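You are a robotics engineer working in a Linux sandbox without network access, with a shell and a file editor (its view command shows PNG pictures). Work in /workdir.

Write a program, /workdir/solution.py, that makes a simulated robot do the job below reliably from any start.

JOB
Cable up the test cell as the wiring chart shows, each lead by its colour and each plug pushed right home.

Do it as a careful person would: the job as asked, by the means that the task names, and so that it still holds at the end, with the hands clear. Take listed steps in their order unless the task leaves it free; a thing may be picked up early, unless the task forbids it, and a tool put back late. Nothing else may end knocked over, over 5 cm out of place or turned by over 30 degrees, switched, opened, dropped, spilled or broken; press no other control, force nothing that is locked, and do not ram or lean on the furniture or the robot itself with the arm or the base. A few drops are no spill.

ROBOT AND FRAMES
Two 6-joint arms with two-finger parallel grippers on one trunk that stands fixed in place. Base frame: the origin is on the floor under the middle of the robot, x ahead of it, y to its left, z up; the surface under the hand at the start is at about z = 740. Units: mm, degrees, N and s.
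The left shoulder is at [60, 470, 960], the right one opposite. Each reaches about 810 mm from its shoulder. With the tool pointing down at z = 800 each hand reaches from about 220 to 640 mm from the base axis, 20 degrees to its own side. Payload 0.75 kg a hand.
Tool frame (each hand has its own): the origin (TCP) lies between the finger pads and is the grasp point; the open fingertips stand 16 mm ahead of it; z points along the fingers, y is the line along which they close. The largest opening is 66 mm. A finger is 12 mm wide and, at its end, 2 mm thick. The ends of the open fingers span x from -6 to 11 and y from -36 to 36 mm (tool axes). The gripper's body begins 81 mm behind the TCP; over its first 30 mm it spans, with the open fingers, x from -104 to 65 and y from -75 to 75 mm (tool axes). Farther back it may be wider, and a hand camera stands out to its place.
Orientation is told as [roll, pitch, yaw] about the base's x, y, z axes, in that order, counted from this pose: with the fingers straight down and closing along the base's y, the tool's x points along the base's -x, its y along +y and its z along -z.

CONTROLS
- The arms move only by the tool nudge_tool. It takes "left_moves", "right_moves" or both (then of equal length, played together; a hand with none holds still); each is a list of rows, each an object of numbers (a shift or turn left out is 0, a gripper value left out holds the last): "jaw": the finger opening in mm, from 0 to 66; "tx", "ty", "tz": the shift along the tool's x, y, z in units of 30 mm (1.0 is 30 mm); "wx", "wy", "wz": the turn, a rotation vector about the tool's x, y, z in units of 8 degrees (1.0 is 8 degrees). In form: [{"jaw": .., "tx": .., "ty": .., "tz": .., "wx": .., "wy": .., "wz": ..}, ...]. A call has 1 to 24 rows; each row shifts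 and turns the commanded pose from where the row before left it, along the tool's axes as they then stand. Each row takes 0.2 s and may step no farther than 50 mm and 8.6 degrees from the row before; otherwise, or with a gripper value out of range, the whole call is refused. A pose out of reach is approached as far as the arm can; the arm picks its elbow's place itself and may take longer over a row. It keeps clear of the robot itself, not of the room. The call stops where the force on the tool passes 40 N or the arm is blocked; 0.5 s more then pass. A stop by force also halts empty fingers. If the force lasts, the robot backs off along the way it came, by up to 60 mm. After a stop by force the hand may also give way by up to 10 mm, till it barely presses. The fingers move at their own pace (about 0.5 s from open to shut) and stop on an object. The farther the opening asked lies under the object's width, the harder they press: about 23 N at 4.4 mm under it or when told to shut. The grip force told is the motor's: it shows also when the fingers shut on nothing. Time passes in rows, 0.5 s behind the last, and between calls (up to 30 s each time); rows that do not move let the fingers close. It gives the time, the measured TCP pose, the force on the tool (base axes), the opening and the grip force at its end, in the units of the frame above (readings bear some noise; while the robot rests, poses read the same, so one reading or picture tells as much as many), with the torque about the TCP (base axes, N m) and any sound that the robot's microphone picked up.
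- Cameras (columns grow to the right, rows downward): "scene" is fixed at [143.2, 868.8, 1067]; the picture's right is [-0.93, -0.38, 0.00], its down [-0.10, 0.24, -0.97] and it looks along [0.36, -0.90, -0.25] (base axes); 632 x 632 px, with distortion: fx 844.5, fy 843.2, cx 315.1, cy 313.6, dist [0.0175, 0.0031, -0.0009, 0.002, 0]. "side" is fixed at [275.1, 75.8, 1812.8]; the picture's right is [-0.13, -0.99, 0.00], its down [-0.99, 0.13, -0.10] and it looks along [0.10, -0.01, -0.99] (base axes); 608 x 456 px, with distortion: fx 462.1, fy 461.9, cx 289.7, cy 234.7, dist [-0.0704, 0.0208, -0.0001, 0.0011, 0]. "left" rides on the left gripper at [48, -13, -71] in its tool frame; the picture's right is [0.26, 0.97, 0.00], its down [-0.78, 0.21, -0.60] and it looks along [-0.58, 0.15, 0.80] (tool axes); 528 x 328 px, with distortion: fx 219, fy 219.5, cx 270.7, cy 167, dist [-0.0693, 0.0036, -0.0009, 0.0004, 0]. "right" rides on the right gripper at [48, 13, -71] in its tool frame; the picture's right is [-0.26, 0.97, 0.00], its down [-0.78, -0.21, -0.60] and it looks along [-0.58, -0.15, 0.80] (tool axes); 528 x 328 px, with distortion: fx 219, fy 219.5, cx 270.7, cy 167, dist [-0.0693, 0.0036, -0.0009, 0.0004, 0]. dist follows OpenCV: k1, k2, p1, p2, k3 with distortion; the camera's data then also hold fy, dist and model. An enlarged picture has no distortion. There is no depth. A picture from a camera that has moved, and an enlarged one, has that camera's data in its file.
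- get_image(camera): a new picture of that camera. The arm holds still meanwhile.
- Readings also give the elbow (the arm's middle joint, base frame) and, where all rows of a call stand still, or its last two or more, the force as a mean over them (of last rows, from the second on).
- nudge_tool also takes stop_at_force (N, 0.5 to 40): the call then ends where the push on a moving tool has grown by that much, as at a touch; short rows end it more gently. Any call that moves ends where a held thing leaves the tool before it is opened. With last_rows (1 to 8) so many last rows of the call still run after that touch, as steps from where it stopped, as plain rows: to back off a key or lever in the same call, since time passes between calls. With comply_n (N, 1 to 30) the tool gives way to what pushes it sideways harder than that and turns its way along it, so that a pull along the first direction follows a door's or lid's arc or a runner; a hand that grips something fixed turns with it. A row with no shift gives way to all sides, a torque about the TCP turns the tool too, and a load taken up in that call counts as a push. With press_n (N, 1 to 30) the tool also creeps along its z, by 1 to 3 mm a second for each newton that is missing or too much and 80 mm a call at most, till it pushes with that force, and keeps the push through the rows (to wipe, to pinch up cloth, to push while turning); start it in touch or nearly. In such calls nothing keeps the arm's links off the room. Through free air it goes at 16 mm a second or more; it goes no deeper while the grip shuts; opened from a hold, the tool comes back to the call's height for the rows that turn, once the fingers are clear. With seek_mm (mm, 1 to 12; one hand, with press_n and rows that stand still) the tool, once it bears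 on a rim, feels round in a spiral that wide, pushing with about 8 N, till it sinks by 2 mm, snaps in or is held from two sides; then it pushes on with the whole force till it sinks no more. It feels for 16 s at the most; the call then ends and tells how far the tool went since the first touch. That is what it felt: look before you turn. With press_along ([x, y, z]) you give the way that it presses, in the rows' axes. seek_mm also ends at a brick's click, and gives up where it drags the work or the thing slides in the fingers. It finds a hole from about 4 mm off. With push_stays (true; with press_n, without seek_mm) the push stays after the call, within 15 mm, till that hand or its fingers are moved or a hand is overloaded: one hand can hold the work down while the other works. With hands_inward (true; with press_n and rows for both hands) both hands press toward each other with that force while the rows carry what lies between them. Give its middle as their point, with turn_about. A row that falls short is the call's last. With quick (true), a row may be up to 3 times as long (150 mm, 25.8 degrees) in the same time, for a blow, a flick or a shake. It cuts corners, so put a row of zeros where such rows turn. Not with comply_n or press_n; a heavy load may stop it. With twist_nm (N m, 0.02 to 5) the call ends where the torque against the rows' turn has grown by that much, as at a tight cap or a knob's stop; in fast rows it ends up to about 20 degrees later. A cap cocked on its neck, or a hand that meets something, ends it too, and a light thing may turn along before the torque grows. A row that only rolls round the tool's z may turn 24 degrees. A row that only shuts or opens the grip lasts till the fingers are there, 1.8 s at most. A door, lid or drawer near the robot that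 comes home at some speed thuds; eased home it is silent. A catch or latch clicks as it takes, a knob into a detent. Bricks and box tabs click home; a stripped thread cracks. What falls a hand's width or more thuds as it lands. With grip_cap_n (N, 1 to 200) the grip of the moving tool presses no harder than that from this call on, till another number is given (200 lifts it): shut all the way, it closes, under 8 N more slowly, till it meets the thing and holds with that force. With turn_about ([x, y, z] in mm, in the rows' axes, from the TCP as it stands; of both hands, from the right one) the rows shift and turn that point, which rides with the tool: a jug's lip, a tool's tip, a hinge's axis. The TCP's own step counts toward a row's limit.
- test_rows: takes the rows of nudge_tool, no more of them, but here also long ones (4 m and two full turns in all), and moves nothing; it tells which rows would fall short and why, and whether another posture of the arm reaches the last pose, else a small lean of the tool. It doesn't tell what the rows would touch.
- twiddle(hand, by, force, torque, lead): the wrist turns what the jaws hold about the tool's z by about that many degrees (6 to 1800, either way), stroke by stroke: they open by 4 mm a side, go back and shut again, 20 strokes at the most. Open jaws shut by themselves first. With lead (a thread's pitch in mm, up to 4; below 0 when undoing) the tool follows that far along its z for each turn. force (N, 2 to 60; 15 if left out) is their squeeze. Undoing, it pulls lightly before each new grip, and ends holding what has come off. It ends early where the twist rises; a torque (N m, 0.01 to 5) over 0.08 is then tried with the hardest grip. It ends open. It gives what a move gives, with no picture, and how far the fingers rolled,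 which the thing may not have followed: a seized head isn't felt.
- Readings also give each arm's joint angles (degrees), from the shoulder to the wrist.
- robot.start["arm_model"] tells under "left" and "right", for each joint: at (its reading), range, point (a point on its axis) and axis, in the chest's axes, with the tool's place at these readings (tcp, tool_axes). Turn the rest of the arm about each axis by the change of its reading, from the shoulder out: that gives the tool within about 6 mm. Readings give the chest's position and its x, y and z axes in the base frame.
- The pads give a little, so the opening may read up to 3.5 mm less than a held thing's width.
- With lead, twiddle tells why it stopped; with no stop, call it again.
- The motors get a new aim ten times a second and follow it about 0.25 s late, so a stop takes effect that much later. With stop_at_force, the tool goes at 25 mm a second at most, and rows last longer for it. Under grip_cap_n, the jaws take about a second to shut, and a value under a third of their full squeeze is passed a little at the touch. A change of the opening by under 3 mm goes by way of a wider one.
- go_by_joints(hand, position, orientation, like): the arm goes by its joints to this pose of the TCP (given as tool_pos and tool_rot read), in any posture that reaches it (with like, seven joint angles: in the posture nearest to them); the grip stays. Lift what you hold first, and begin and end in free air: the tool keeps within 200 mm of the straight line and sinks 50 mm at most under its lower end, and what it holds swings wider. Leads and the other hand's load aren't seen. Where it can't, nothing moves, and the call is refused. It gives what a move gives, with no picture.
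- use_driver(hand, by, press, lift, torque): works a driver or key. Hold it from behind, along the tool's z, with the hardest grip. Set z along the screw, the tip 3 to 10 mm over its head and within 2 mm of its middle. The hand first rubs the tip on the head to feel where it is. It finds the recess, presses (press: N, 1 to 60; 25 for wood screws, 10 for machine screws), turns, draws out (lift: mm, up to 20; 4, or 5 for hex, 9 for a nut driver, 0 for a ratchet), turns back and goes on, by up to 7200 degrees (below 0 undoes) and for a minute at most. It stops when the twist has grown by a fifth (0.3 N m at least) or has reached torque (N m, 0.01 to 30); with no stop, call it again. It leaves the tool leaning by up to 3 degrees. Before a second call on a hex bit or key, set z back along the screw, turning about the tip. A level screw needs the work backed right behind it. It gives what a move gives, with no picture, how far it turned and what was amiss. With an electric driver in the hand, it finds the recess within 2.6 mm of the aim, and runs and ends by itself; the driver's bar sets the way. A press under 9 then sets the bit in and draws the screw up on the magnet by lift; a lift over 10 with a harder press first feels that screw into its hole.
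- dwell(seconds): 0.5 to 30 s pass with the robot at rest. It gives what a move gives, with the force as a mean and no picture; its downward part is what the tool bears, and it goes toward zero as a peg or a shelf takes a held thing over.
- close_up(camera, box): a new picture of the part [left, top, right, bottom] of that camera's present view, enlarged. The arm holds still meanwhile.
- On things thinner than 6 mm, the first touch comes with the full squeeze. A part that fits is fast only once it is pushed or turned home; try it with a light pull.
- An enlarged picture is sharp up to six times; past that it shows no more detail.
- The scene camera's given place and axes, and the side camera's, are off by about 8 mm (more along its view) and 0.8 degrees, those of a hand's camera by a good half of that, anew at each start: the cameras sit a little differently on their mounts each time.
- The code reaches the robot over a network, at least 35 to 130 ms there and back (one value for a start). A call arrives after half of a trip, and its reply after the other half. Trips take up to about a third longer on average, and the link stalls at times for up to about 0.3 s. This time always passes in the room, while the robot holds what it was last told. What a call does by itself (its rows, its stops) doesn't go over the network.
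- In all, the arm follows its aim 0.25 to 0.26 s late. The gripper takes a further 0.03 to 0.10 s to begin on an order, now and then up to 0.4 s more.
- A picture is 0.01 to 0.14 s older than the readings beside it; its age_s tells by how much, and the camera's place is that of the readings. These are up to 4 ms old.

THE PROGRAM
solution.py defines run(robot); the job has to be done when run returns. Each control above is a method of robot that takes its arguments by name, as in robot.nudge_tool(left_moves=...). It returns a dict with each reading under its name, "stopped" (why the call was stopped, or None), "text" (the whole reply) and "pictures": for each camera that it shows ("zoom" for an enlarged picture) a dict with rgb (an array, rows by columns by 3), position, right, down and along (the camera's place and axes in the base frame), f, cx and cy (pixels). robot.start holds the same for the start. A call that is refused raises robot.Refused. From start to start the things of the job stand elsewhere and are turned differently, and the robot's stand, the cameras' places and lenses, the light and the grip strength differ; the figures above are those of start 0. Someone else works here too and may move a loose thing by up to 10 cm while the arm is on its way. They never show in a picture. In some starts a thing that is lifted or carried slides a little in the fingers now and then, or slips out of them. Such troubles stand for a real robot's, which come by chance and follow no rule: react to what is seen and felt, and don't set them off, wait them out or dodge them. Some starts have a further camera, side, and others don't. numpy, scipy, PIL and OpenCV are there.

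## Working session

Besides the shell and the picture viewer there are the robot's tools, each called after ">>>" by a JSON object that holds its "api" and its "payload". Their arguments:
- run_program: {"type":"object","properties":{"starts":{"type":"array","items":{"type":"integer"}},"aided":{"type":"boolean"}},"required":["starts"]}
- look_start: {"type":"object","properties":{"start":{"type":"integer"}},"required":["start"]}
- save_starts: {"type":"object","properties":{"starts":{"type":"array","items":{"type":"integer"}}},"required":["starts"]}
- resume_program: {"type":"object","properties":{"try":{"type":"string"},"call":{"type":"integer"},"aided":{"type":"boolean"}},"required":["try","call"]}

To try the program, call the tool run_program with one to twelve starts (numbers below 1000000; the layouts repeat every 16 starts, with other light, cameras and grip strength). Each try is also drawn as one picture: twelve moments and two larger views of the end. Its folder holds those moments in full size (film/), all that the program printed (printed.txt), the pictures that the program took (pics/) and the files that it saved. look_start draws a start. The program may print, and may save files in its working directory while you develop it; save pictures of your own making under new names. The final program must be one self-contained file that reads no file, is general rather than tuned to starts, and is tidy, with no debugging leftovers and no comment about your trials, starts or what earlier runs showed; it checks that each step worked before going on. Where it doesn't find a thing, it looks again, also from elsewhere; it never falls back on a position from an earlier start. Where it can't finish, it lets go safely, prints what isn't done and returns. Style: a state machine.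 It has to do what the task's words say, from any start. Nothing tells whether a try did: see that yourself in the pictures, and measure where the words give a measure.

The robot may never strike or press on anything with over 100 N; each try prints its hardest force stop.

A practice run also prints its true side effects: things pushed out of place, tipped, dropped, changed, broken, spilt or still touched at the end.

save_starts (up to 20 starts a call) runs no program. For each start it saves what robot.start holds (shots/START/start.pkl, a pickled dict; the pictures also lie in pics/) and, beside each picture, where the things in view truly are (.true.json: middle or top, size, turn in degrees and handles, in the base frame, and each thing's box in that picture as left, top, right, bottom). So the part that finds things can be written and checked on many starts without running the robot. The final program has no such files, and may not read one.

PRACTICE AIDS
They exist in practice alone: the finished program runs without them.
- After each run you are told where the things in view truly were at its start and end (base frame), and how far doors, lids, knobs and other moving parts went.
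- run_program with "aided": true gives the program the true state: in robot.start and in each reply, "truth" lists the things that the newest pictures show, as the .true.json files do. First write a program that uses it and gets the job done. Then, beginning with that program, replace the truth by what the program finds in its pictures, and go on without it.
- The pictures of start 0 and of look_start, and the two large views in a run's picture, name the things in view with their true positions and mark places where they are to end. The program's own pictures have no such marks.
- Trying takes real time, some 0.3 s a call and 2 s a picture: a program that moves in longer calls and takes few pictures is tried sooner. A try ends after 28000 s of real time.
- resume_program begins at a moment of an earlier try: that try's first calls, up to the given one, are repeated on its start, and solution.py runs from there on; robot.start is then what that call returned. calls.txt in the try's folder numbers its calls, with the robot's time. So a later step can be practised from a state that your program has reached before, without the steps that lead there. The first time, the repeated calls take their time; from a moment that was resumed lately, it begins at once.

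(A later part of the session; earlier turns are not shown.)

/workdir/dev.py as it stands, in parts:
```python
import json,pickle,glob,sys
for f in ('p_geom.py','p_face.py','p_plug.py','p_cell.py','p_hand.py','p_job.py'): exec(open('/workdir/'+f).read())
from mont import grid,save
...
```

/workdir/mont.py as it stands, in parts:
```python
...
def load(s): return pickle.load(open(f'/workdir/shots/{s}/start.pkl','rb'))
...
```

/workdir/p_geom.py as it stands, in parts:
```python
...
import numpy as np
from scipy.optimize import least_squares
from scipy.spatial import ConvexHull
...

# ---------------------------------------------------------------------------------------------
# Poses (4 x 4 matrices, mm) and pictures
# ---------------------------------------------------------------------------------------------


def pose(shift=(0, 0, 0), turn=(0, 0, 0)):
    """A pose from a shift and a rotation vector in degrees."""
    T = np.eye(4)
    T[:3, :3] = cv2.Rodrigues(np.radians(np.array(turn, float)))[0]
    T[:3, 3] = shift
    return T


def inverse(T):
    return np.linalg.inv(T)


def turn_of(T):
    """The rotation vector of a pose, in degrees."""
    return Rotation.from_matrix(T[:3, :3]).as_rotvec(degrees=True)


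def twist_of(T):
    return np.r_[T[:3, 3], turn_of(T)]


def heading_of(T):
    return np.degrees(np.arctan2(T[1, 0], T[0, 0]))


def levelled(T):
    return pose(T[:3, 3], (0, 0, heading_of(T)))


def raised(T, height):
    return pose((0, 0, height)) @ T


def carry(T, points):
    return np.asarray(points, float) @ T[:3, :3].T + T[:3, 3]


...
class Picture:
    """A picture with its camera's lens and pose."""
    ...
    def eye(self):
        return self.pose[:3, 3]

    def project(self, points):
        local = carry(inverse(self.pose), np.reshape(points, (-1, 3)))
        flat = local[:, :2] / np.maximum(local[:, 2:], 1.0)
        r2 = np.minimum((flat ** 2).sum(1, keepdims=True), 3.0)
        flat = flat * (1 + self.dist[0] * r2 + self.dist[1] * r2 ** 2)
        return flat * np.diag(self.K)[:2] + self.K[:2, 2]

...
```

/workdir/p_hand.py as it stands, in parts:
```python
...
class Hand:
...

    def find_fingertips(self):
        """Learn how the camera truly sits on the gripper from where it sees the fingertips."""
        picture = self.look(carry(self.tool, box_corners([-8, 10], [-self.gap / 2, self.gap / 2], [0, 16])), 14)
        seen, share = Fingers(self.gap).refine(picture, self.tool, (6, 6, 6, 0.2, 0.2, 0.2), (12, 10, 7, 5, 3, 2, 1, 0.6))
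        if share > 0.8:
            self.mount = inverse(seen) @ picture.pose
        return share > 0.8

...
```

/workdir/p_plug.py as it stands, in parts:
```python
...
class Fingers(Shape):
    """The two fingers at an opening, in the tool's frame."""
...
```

View /workdir/v/m.png

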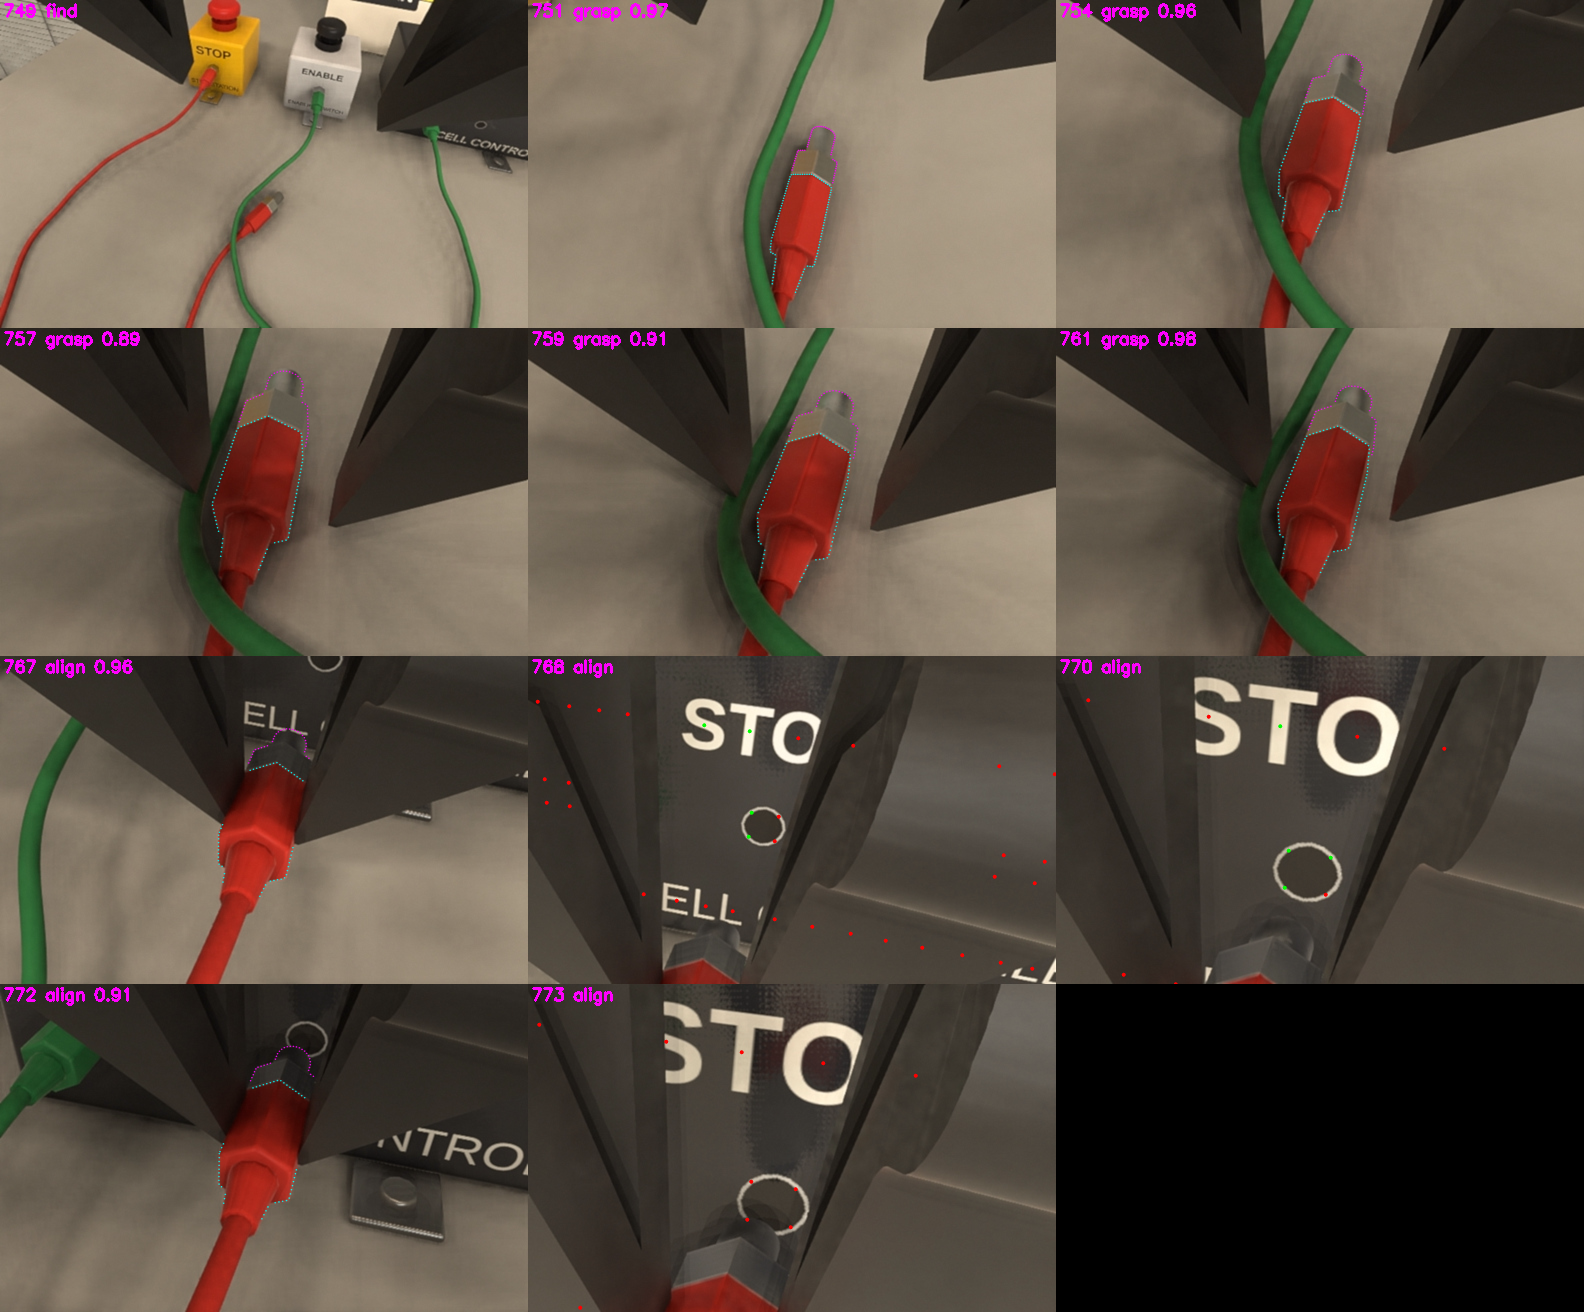

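```bash
cd /workdir; cp p_hand.py p_hand_old.py; cp p_job.py p_job_old.py; python - <<'E'
s=open('p_hand.py').read()
tail=s[s.index('    def find_fingertips'):]
new='''
# ---------------------------------------------------------------------------------------------
# A hand: moving it in spite of the joints' friction, and looking through its camera
# ---------------------------------------------------------------------------------------------

FINGERS_DOWN = np.diag([-1.0, 1.0, -1.0, 1.0])
STILL = {"tx": 0.0}


def tool_pose(place, tilt, heading):
    """The tool's pose with the fingers tilted forward from straight down by that many degrees."""
    return pose(place, (0, 0, heading)) @ pose(turn=(0, -tilt, 0)) @ FINGERS_DOWN


def gap_between(start, end):
    """The shift and the turn from one pose to another, along the base axes."""
    return np.r_[end[:3, 3] - start[:3, 3], turn_of(end @ inverse(start))]


def moved(T, gap):
    result = pose(turn=gap[3:]) @ T
    result[:3, 3] = T[:3, 3] + gap[:3]
    return result


def shifted(T, shift):
    return pose(shift) @ T


class Arm:
    """The kinematics of an arm. Joint angles are in degrees, without the joint that doesn't turn."""

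    # Within these angles the arm is neither stretched nor near a stop, and its wrist is well bent.
    EASY = np.array([(-150, 150), (-80, 57), (52, 160), (-70, 70), (24, 110), (-150, 150)]).T

    def __init__(self, model, chest):
        self.turning = np.any(model["axis"], axis=1)
        self.points, self.axes, self.rest, self.range = (np.array(model[key], float)[self.turning]
                                                         for key in ("point", "axis", "at", "range"))
        self.chest = chest
        self.end = pose(model["tcp"], Rotation.from_matrix(np.transpose(model["tool_axes"])).as_rotvec(degrees=True))

    def at(self, joints):
        """The tool's pose, and how it moves with each joint."""
        T, points, axes = self.chest, [], []
        for point, axis, angle in zip(self.points, self.axes, joints - self.rest):
            points.append(carry(T, point))
            axes.append(T[:3, :3] @ axis)
            T = T @ pose(point, axis * angle) @ pose(-point)
        T = T @ self.end
        return T, np.c_[np.radians(np.cross(axes, T[:3, 3] - points)), axes].T

    def posture(self, goal, joints):
        """The angles near the given ones that bring the tool to the goal, or as near as they can."""
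        for _ in range(30):
            T, J = self.at(joints)
            turns = np.linalg.solve(J.T @ J + 0.002 * np.eye(6), J.T @ gap_between(T, goal))
            joints = np.clip(joints + turns / max(1, np.abs(turns).max() / 15), *self.range.T)
            if np.abs(turns).max() < 0.005:
                break
        return joints

    def strain(self, goal):
        """By how many degrees the posture for a goal lies outside the easy range; large if there is none."""
        joints = self.posture(goal, self.rest)
        short = np.linalg.norm(gap_between(self.at(joints)[0], goal))
        return np.linalg.norm((joints - np.clip(joints, *self.EASY)) * (1, 1, 0.5, 0.3, 0.6, 1)) + short


class Lag:
    """How far each joint stays behind its command: sag + play * the way it last turned. A Kalman filter."""

    def __init__(self):
        self.state = np.array([(0, 0.12), (-0.85, 0.62), (-0.35, 0.45), (0, 0.22), (0, 0.2), (0, 0.2)])
        self.variance = np.tile(np.diag([0.2, 0.15]) ** 2, (6, 1, 1))

    def expected(self, ways):
        return self.state[:, 0] + ways * self.state[:, 1]

    def learn(self, ways, lags, turned):
        """Take in the lags after a move that turned the joints by so many degrees at most."""
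        self.variance += np.diag([0.03 + 0.004 * turned, 0.02 + 0.002 * turned]) ** 2
        surprises = lags - self.expected(ways)
        for joint in np.nonzero(ways * (np.abs(surprises) < 0.8))[0]:
            row = np.array([1, ways[joint]])
            spread = self.variance[joint] @ row
            gain = spread / (row @ spread + ((0.05 if joint < 3 else 0.1) + 0.004 * turned) ** 2)
            self.state[joint] += gain * surprises[joint]
            self.variance[joint] -= np.outer(gain, spread)
        self.state[:, 1] = np.clip(self.state[:, 1], 0.03, 1.2)


class Hand:
    """One arm with its gripper and camera.

    read: the tool's pose as the motors tell it. aim: the pose last commanded. tool: where the tool is taken to be.
    """

    def __init__(self, robot, side):
        self.robot, self.side = robot, side
        self.out = 1 if side == "left" else -1
        chest = pose(robot.start["chest position"])
        chest[:3, :3] = np.transpose(robot.start["chest axes"])
        self.arm = Arm(robot.start["arm_model"][side], chest)
        self.lag = Lag()
        self.ways = np.zeros(6)  # the way each joint last turned
        self.snaps = 0  # how many were heard
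        self.take(robot.start)
        self.lose_aim()
        self.skew = np.eye(4)  # from the read pose to the true one
        self.camera = Picture(robot.start["pictures"][side])
        self.told_mount = self.mount = inverse(self.read) @ self.camera.pose
        self.fronts = {}  # where this hand has seen each device's front

    def take(self, reply):
        self.reply = reply
        turn = Rotation.from_euler("xyz", reply[f"{self.side}_tool_rot"], degrees=True).as_rotvec(degrees=True)
        self.read = pose(reply[f"{self.side}_tool_pos"], turn) @ FINGERS_DOWN
        self.joints = self.arm.posture(self.read, np.array(reply[f"{self.side}_joint angles"])[self.arm.turning])
        self.force = np.array(reply[f"{self.side}_contact_force"], float)
        self.gap = reply[f"{self.side}_finger_gap"]
        self.snaps += sum(line.startswith("heard") and ("snap" in line or "click" in line)
                          for line in reply["text"].splitlines())

    @property
    def tool(self):
        return self.read @ self.skew

    @property
    def hiders(self):
        return Fingers(self.gap).at(self.tool)

    def strain(self, target):
        return self.arm.strain(target @ inverse(self.skew))

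    def lose_aim(self):
        """The robot has changed its command by itself: guess it till it can be set anew."""
        self.aim = self.arm.at(self.joints + self.lag.expected(self.ways))[0]
        self.aim_known = False

    def set_aim(self, aim, joints):
        """Command a pose outright, by way of the joints. False if that was refused or stopped."""
        like = np.zeros(len(self.arm.turning))
        like[self.arm.turning] = joints
        turn = Rotation.from_matrix((aim @ FINGERS_DOWN)[:3, :3]).as_euler("xyz", degrees=True)
        try:
            self.take(self.robot.go_by_joints(hand=self.side, position=aim[:3, 3].tolist(), orientation=turn.tolist(),
                                              like=like.tolist()))
        except self.robot.Refused:
            return False
        self.aim, self.aim_known = aim, True
        if self.reply["stopped"]:
            self.lose_aim()
        return self.aim_known

    def swing(self, target):
        """Go to a pose through free air by the joints, whatever the posture is now."""
        joints = self.arm.posture(target @ inverse(self.skew), self.arm.rest)
        self.ways = np.sign(joints - self.joints)
        return self.set_aim(self.arm.at(joints + self.lag.expected(self.ways))[0], joints)

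    def send(self, rows, **options):
        """Play rows. False if they were stopped or fell short."""
        self.take(self.robot.nudge_tool(**{f"{self.side}_moves": rows}, **options))
        if self.reply["stopped"] or "out of reach" in self.reply["text"]:
            self.lose_aim()
            return False
        return True

    def steer(self, joints, lags, pace, jaw=None):
        """Take up the joints' slack, then go straight to that posture, easing in and out, by pace mm a row at most."""
        start, end = self.arm.at(self.joints + lags)[0], self.arm.at(joints + lags)[0]
        path = [self.aim]
        for first, last, stride in ((self.aim, start, 25), (start, end, pace)):
            gap = gap_between(first, last)
            count = int(np.ceil(1.57 * max(np.linalg.norm(gap[:3]) / stride, np.linalg.norm(gap[3:]) / min(7, stride / 3))))
            path += [moved(first, gap * np.sin(np.pi / 2 * (k + 1) / count) ** 2) for k in range(count)]
        steps = [twist_of(inverse(a) @ b) / (30, 30, 30, 8, 8, 8) for a, b in zip(path, path[1:])]
        rows = [dict(zip(("tx", "ty", "tz", "wx", "wy", "wz"), step.tolist())) for step in steps] + [STILL]
        if jaw is not None:
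            rows[0] = dict(rows[0], jaw=jaw)
        self.aim = end
        return all(self.send(rows[first:first + 24]) for first in range(0, len(rows), 24))

    def turn_joints(self, joints, ways, pace, jaw=None):
        """Move to a posture, leading each joint that turns by as much as its friction holds it back."""
        before = self.joints
        kept = self.arm.posture(self.aim, before) - before
        arrived = self.steer(joints, np.where(ways != 0, self.lag.expected(ways), kept), pace, jaw)
        went = self.joints - before
        turned = ways * (went * ways > 0.06)
        self.ways = np.where(ways != 0, ways, self.ways)
        if self.aim_known:
            self.lag.learn(turned, self.arm.posture(self.aim, self.joints) - self.joints, np.abs(went[:3]).max())
        else:
            self.set_aim(self.aim, self.joints)
        return arrived

    def step(self, target, pace=30, jaw=None):
        """One straight move to the target. False if it was stopped."""
        goal = target @ inverse(self.skew)
        joints = self.arm.posture(goal, self.joints)
        gap = gap_between(self.read, goal)
        shortly_before = self.arm.posture(moved(goal, -gap * min(1, 25 / max(np.linalg.norm(gap[:3]), 1))), joints)
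        ending = joints - shortly_before
        return self.turn_joints(joints, np.sign(ending) * (np.abs(joints - self.joints) > 0.04), pace, jaw)

    def advance(self, target, tip, way):
        """A short move along a way that brings a point of the tool onto its mark and turns no joint back."""
        J = self.arm.at(self.joints)[1]
        J[:3] += np.radians(np.cross(J[3:].T, self.tool[:3, :3] @ tip)).T
        rates = np.linalg.lstsq(J, np.r_[way, 0, 0, 0], rcond=1e-3)[0]
        ways = np.where((np.abs(rates) * np.linalg.norm(J[:3], axis=0) > 0.1) | (self.ways == 0), np.sign(rates), self.ways)
        weights = np.diag([5.0, 5, 5, 1.5, 1.5, 1.5])
        weights[:3, :3] -= 3.5 * np.outer(way, way)
        turns = nnls(weights @ J * ways, weights @ gap_between(self.tool @ pose(tip), target @ pose(tip)))[0]
        return self.turn_joints(self.joints + ways * turns, ways, 4)

    def go(self, target, within=10.0, pace=30, jaw=None, steps=3):
        """Move till the tool is within so many mm of the target. False if it was stopped or stays far off."""
        for _ in range(steps):
            if not self.step(target, pace, jaw):
                return False
            miss = gap_between(self.tool, target)
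            if np.linalg.norm(miss[:3]) < within and np.linalg.norm(miss[3:]) < within + 0.5:
                return True
            pace, jaw = min(pace, 4 + np.linalg.norm(miss[:3]) / 3), None
        return np.linalg.norm(miss[:3]) < within + 5

    def press(self, way, force, rows, **options):
        """Press along a direction with that force."""
        self.send([STILL] * rows, press_n=force, press_along=(way @ self.read[:3, :3]).tolist(), **options)
        self.lose_aim()

    def set_jaw(self, jaw):
        self.send([{"jaw": jaw}, STILL, STILL])

    def look(self, points=None, margin=8.0):
        """An enlarged picture round the points with a margin in mm, or the whole view, taken at rest."""
        for _ in range(3):
            self.camera.pose = self.tool @ self.mount
            box = np.r_[0, 0, self.camera.size]
            if points is not None:
                pixels = self.camera.project(points)
                room = margin * self.camera.f / np.linalg.norm(np.mean(points, 0) - self.camera.eye)
                low = np.clip(pixels.min(0) - room, 0, self.camera.size - 40)
                box = np.r_[low, np.clip(pixels.max(0) + room, low + 40, self.camera.size)]
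            picture = Picture(self.robot.close_up(camera=self.side, box=[int(edge) for edge in box])["pictures"]["zoom"])
            if np.linalg.norm(picture.eye - (self.read @ self.told_mount)[:3, 3]) < 1.5:
                break
            self.send([STILL] * 3)
        picture.pose = self.camera.pose
        return picture

'''
open('p_hand.py','w').write(new+tail)
s=open('p_geom.py').read().replace('import least_squares','import least_squares, nnls'); open('p_geom.py','w').write(s)
E
python - <<'E'
exec(open('/workdir/dev.py').read())
import time
d=pickle.load(open(f'/workdir/shots/0/start.pkl','rb'))
class R: start=d
H=Hand(R,'right'); print(H.joints,gap_between(H.read,H.aim))
t=time.time()
for T in (tool_pose((330,-200,900),0,0),tool_pose((310,-40,890),52,0),tool_pose((290,-235,890),52,-8),tool_pose((290,-235,890),35,-8),tool_pose((330,-330,1000),0,0),tool_pose((466,1,760),25,-16),tool_pose((466,100,760),25,-16),tool_pose((340,-330,760),22,100),tool_pose((340,-330,760),22,-100),tool_pose((300,-330,950),20,-8),tool_pose((250,-400,950),13,-8)):
    print(T[:3,3],H.arm.posture(T,H.arm.rest),H.strain(T))
H=Hand(R,'left')
for T in (tool_pose((310,40,890),52,0),tool_pose((360,280,890),52,-8),tool_pose((360,280,890),35,-8),tool_pose((400,400,950),20,-8),tool_pose((300,400,950),13,-8)):
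    print(T[:3,3],H.arm.posture(T,H.arm.rest),H.strain(T))
print(time.time()-t)
E
```

```text
[51.51 13.85 78.73 -0.   88.32 51.37] [ 0.17  0.21  8.15  0.94 -0.75 -0.  ]
[ 330. -200.  900.] [ 44.98  11.48 106.88   0.04  61.69  44.92] 8.858633686438574e-07
[310. -40. 890.] [ 77.82  29.43  97.22 -62.81  59.93 114.96] 6.440870812832597e-07
[ 290. -235.  890.] [ 73.86   5.41 137.74 -70.21  55.95 134.18] 0.06337266860189912
[ 290. -235.  890.] [ 65.05  -0.07 133.56 -48.8   46.75 107.61] 2.50809552103107e-07
[ 330. -330. 1000.] [ 27.4   -9.03 111.72   0.03  77.36  27.35] 1.5555277361163636e-07
[466.   1. 760.] [ 56.67  68.44  35.83 -25.41  69.81  80.28] 14.006280393003731
[466. 100. 760.] [ 61.27  70.     2.   -23.05  83.1   76.78] 204.98146864751257
[ 340. -330.  760.] [  12.78   22.35  131.65   43.72   32.71 -125.87] 3.991809365235174e-06
[ 340. -330.  760.] [ 36.1   28.67 117.6  -19.32  51.57 150.51] 0.5081893579729395
[ 300. -330.  950.] [ 40.91 -19.57 134.18 -18.66  53.47  58.48] 1.175788752313706e-07
[ 250. -400.  950.] [ 27.63 -34.2  143.06  -8.6   60.84  39.11] 1.4260080601462155e-06
[310.  40. 890.] [ 77.82  29.4   97.25 -62.82  59.92 114.96] 7.509117590477343e-07
[360. 280. 890.] [  49.35   -1.25  147.06 -105.34   32.64  136.47] 10.601181673469842
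[360. 280. 890.] [ 42.97  -3.62 137.9  -51.73  24.72  78.81] 3.5430645350897497e-06
[400. 400. 950.] [ 12.5   -9.75 125.    -2.17  44.86   5.73] 6.629406021638247e-07
[300. 400. 950.] [ 18.02 -24.88 136.91  -2.72  55.24  11.28] 2.504649237418467e-06
0.08637166023254395
```

```bash
cd /workdir && ls && cat mk.sh && wc -l p_*.py dbg.py dev.py && cat p_geom.py p_cell.py
```

```text
an1.py
an2.py
an3.py
ba.py
base.py
dbg.py
dev.py
exp1.py
exp2.py
exp_lib.py
faces1.py
faces2.py
faces3.py
faces4.py
faces5.py
faces6.py
faceviews.pkl
find1.py
fing1.py
fing2.py
fing3.py
fmodels.pkl
fposes.pkl
layouts.pkl
mk.sh
mont.py
p_cell.py
p_face.py
p_geom.py
p_hand.py
p_hand_old.py
p_job.py
p_job_old.py
p_plug.py
p_plug_old.py
pics
plugs1.py
probe.py
probe_a.py
probe_lib.py
reach1.py
reach2.py
reach3.py
runs
shots
showp.py
solution.py
start0
t1.py
tips1.py
v
z1.py
cat p_geom.py p_face.py p_plug.py p_cell.py p_hand.py "$@" > solution.py
    39 p_cell.py
   168 p_face.py
   122 p_geom.py
   280 p_hand.py
   180 p_hand_old.py
   355 p_job.py
   355 p_job_old.py
   236 p_plug.py
   148 p_plug_old.py
    61 dbg.py
    42 dev.py
  1986 total
from collections import Counter, namedtuple

import cv2
import numpy as np
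from scipy.optimize import least_squares, nnls
from scipy.spatial import ConvexHull
from scipy.spatial.transform import Rotation

# ---------------------------------------------------------------------------------------------
# Poses (4 x 4 matrices, mm) and pictures
# ---------------------------------------------------------------------------------------------


def pose(shift=(0, 0, 0), turn=(0, 0, 0)):
    """A pose from a shift and a rotation vector in degrees."""
    T = np.eye(4)
    T[:3, :3] = cv2.Rodrigues(np.radians(np.array(turn, float)))[0]
    T[:3, 3] = shift
    return T


def inverse(T):
    return np.linalg.inv(T)


def turn_of(T):
    """The rotation vector of a pose, in degrees."""
    return Rotation.from_matrix(T[:3, :3]).as_rotvec(degrees=True)


def twist_of(T):
    return np.r_[T[:3, 3], turn_of(T)]


def heading_of(T):
    return np.degrees(np.arctan2(T[1, 0], T[0, 0]))


def levelled(T):
    return pose(T[:3, 3], (0, 0, heading_of(T)))


def raised(T, height):
    return pose((0, 0, height)) @ T


def carry(T, points):
    return np.asarray(points, float) @ T[:3, :3].T + T[:3, 3]


def box_corners(xs, ys, zs):
    return np.array([(x, y, z) for x in xs for y in ys for z in zs], float)


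class Picture:
    """A picture with its camera's lens and pose."""

    def __init__(self, data):
        self.rgb = np.ascontiguousarray(data["rgb"])
        self.grey = cv2.cvtColor(self.rgb, cv2.COLOR_RGB2GRAY).astype(np.float32)
        self.size = np.array(self.grey.shape[::-1])
        self.f = data["f"]
        self.K = np.array([[self.f, 0, data["cx"]], [0, data.get("fy", self.f), data["cy"]], [0, 0, 1]])
        self.dist = np.array(data.get("dist", np.zeros(5)), float)
        u, _, v = np.linalg.svd(np.array([data["right"], data["down"], data["along"]], float).T)
        self.pose = pose(data["position"])
        self.pose[:3, :3] = u @ v

    @property
    def eye(self):
        return self.pose[:3, 3]

    def project(self, points):
        local = carry(inverse(self.pose), np.reshape(points, (-1, 3)))
        flat = local[:, :2] / np.maximum(local[:, 2:], 1.0)
        r2 = np.minimum((flat ** 2).sum(1, keepdims=True), 3.0)
        flat = flat * (1 + self.dist[0] * r2 + self.dist[1] * r2 ** 2)
        return flat * np.diag(self.K)[:2] + self.K[:2, 2]

    def shows(self, points, hiders=()):
        """Which points lie in the picture and behind none of the hiders."""
        pixels = self.project(points)
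        shown = ((pixels > 3) & (pixels < self.size - 4)).all(1)
        for hider in hiders:
            shown &= ~hider.meets(self.eye, points, margin=0.6)
        return shown

    def rays(self, pixels):
        flat = cv2.undistortPoints(np.reshape(pixels, (-1, 1, 2)).astype(float), self.K, self.dist)[:, 0]
        return np.c_[flat, np.ones(len(flat))] @ self.pose[:3, :3].T

    def sample(self, image, pixels):
        pixels = pixels.astype(np.float32)
        return cv2.remap(image, pixels[..., 0], pixels[..., 1], cv2.INTER_LINEAR, borderMode=cv2.BORDER_REPLICATE)


def fit_pose(errors, start, prior, spread, rounds=6):
    """The pose that makes errors(pose) small (in units of their noise; outliers lose weight).

    It is held to the prior by spread: six standard deviations, in mm and degrees along the prior's axes.
    Gives the pose and the covariance of these six numbers.
    """
    x = twist_of(inverse(prior) @ start)
    hold = np.diag(1 / np.square(np.array(spread, float)))

    def at(x):
        return prior @ pose(x[:3], x[3:])

    for _ in range(rounds):
        e = errors(at(x))
        J = np.stack([(errors(at(x + 0.01 * d)) - e) / 0.01 for d in np.eye(6)], 1)
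        scale = max(2.0, 2.5 * np.median(np.abs(e)))
        weighted = J.T / (1 + (e / scale) ** 2)
        covariance = np.linalg.inv(weighted @ J + hold)
        x = x - covariance @ (weighted @ e + hold @ x)
    return at(x), covariance


def peak_offset(left, middle, right):
    """Where a parabola through three samples peaks, counted from the middle one."""
    return 0.5 * (left - right) / np.minimum(left - 2 * middle + right, -1e-9)


# ---------------------------------------------------------------------------------------------
# The test cell
# ---------------------------------------------------------------------------------------------

TABLE = 740.0
SOCKET_LEVEL = TABLE + 40

FRONTS = {
    "stop station": Front(74, (130, 25), [("STOP", BOLD, 0.13, 17.49, 11.19), ("STOP STATION", PLAIN, -0.11, -29.65, 6.12)],
                          {"STOP": (0, "round")}),
    "enabling switch": Front(76.6, (170, 25), [("ENABLE", BOLD, 0.29, 19.31, 7.75),
                                               ("ENABLING SWITCH", PLAIN, -0.07, -28.95, 5.02)], {"ENABLE": (0, "round")}),
    "controller": Front(235.7, (40, 200), [("ENABLE", BOLD, 85.3, 19.22, 7.79), ("STOP", BOLD, 30.11, 17.43, 11.34),
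                                           ("LAN", BOLD, -29.72, 17.18, 11.67), ("USB", BOLD, -84.79, 17.39, 11.32),
                                           ("CELL CONTROLLER", PLAIN, 0.25, -31.33, 9.37)],
                        {"ENABLE": (85, "round"), "STOP": (30, "round"), "LAN": (-30, "lan"), "USB": (-85, "usb")}),
    "cell camera": Front(69.4, (90, 200), [("USB", BOLD, 0.35, 17.54, 11.4), ("CELL CAMERA", PLAIN, 0.32, -29.53, 5.85)],
                         {"USB": (0, "usb")}),
    "network switch": Front(126.8, (55, 200), [("1", BOLD, 32.45, 17.5, 12.12), ("2", BOLD, -31.4, 17.37, 12.11),
                                               ("NETWORK SWITCH", PLAIN, 0.49, -30.8, 8.25)],
                            {"1": (32, "spare"), "2": (-32, "lan")}),
}

PLUGS = {
    "red": Plug("red", 13, 15.3, (10.8, 8.2), collar=8),
    "green": Plug("green", 13, 15.3, (10.8, 8.2), collar=8),
    "white": Plug("white", 17, 11.95, (11, 11.75, 4.8)),
    "yellow": Plug("yellow", 15, 11.65, (12, 11.3, 6.4)),
}

# The wiring chart, with the hand on whose side each lead runs. Short leads come first: the long ones pass over them.
Lead = namedtuple("Lead", "colour side sockets")
WIRING = [
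    Lead("green", "left", (("controller", "ENABLE"), ("enabling switch", "ENABLE"))),
    Lead("red", "left", (("controller", "STOP"), ("stop station", "STOP"))),
    Lead("white", "right", (("controller", "USB"), ("cell camera", "USB"))),
    Lead("yellow", "right", (("controller", "LAN"), ("network switch", "2"))),
]
```

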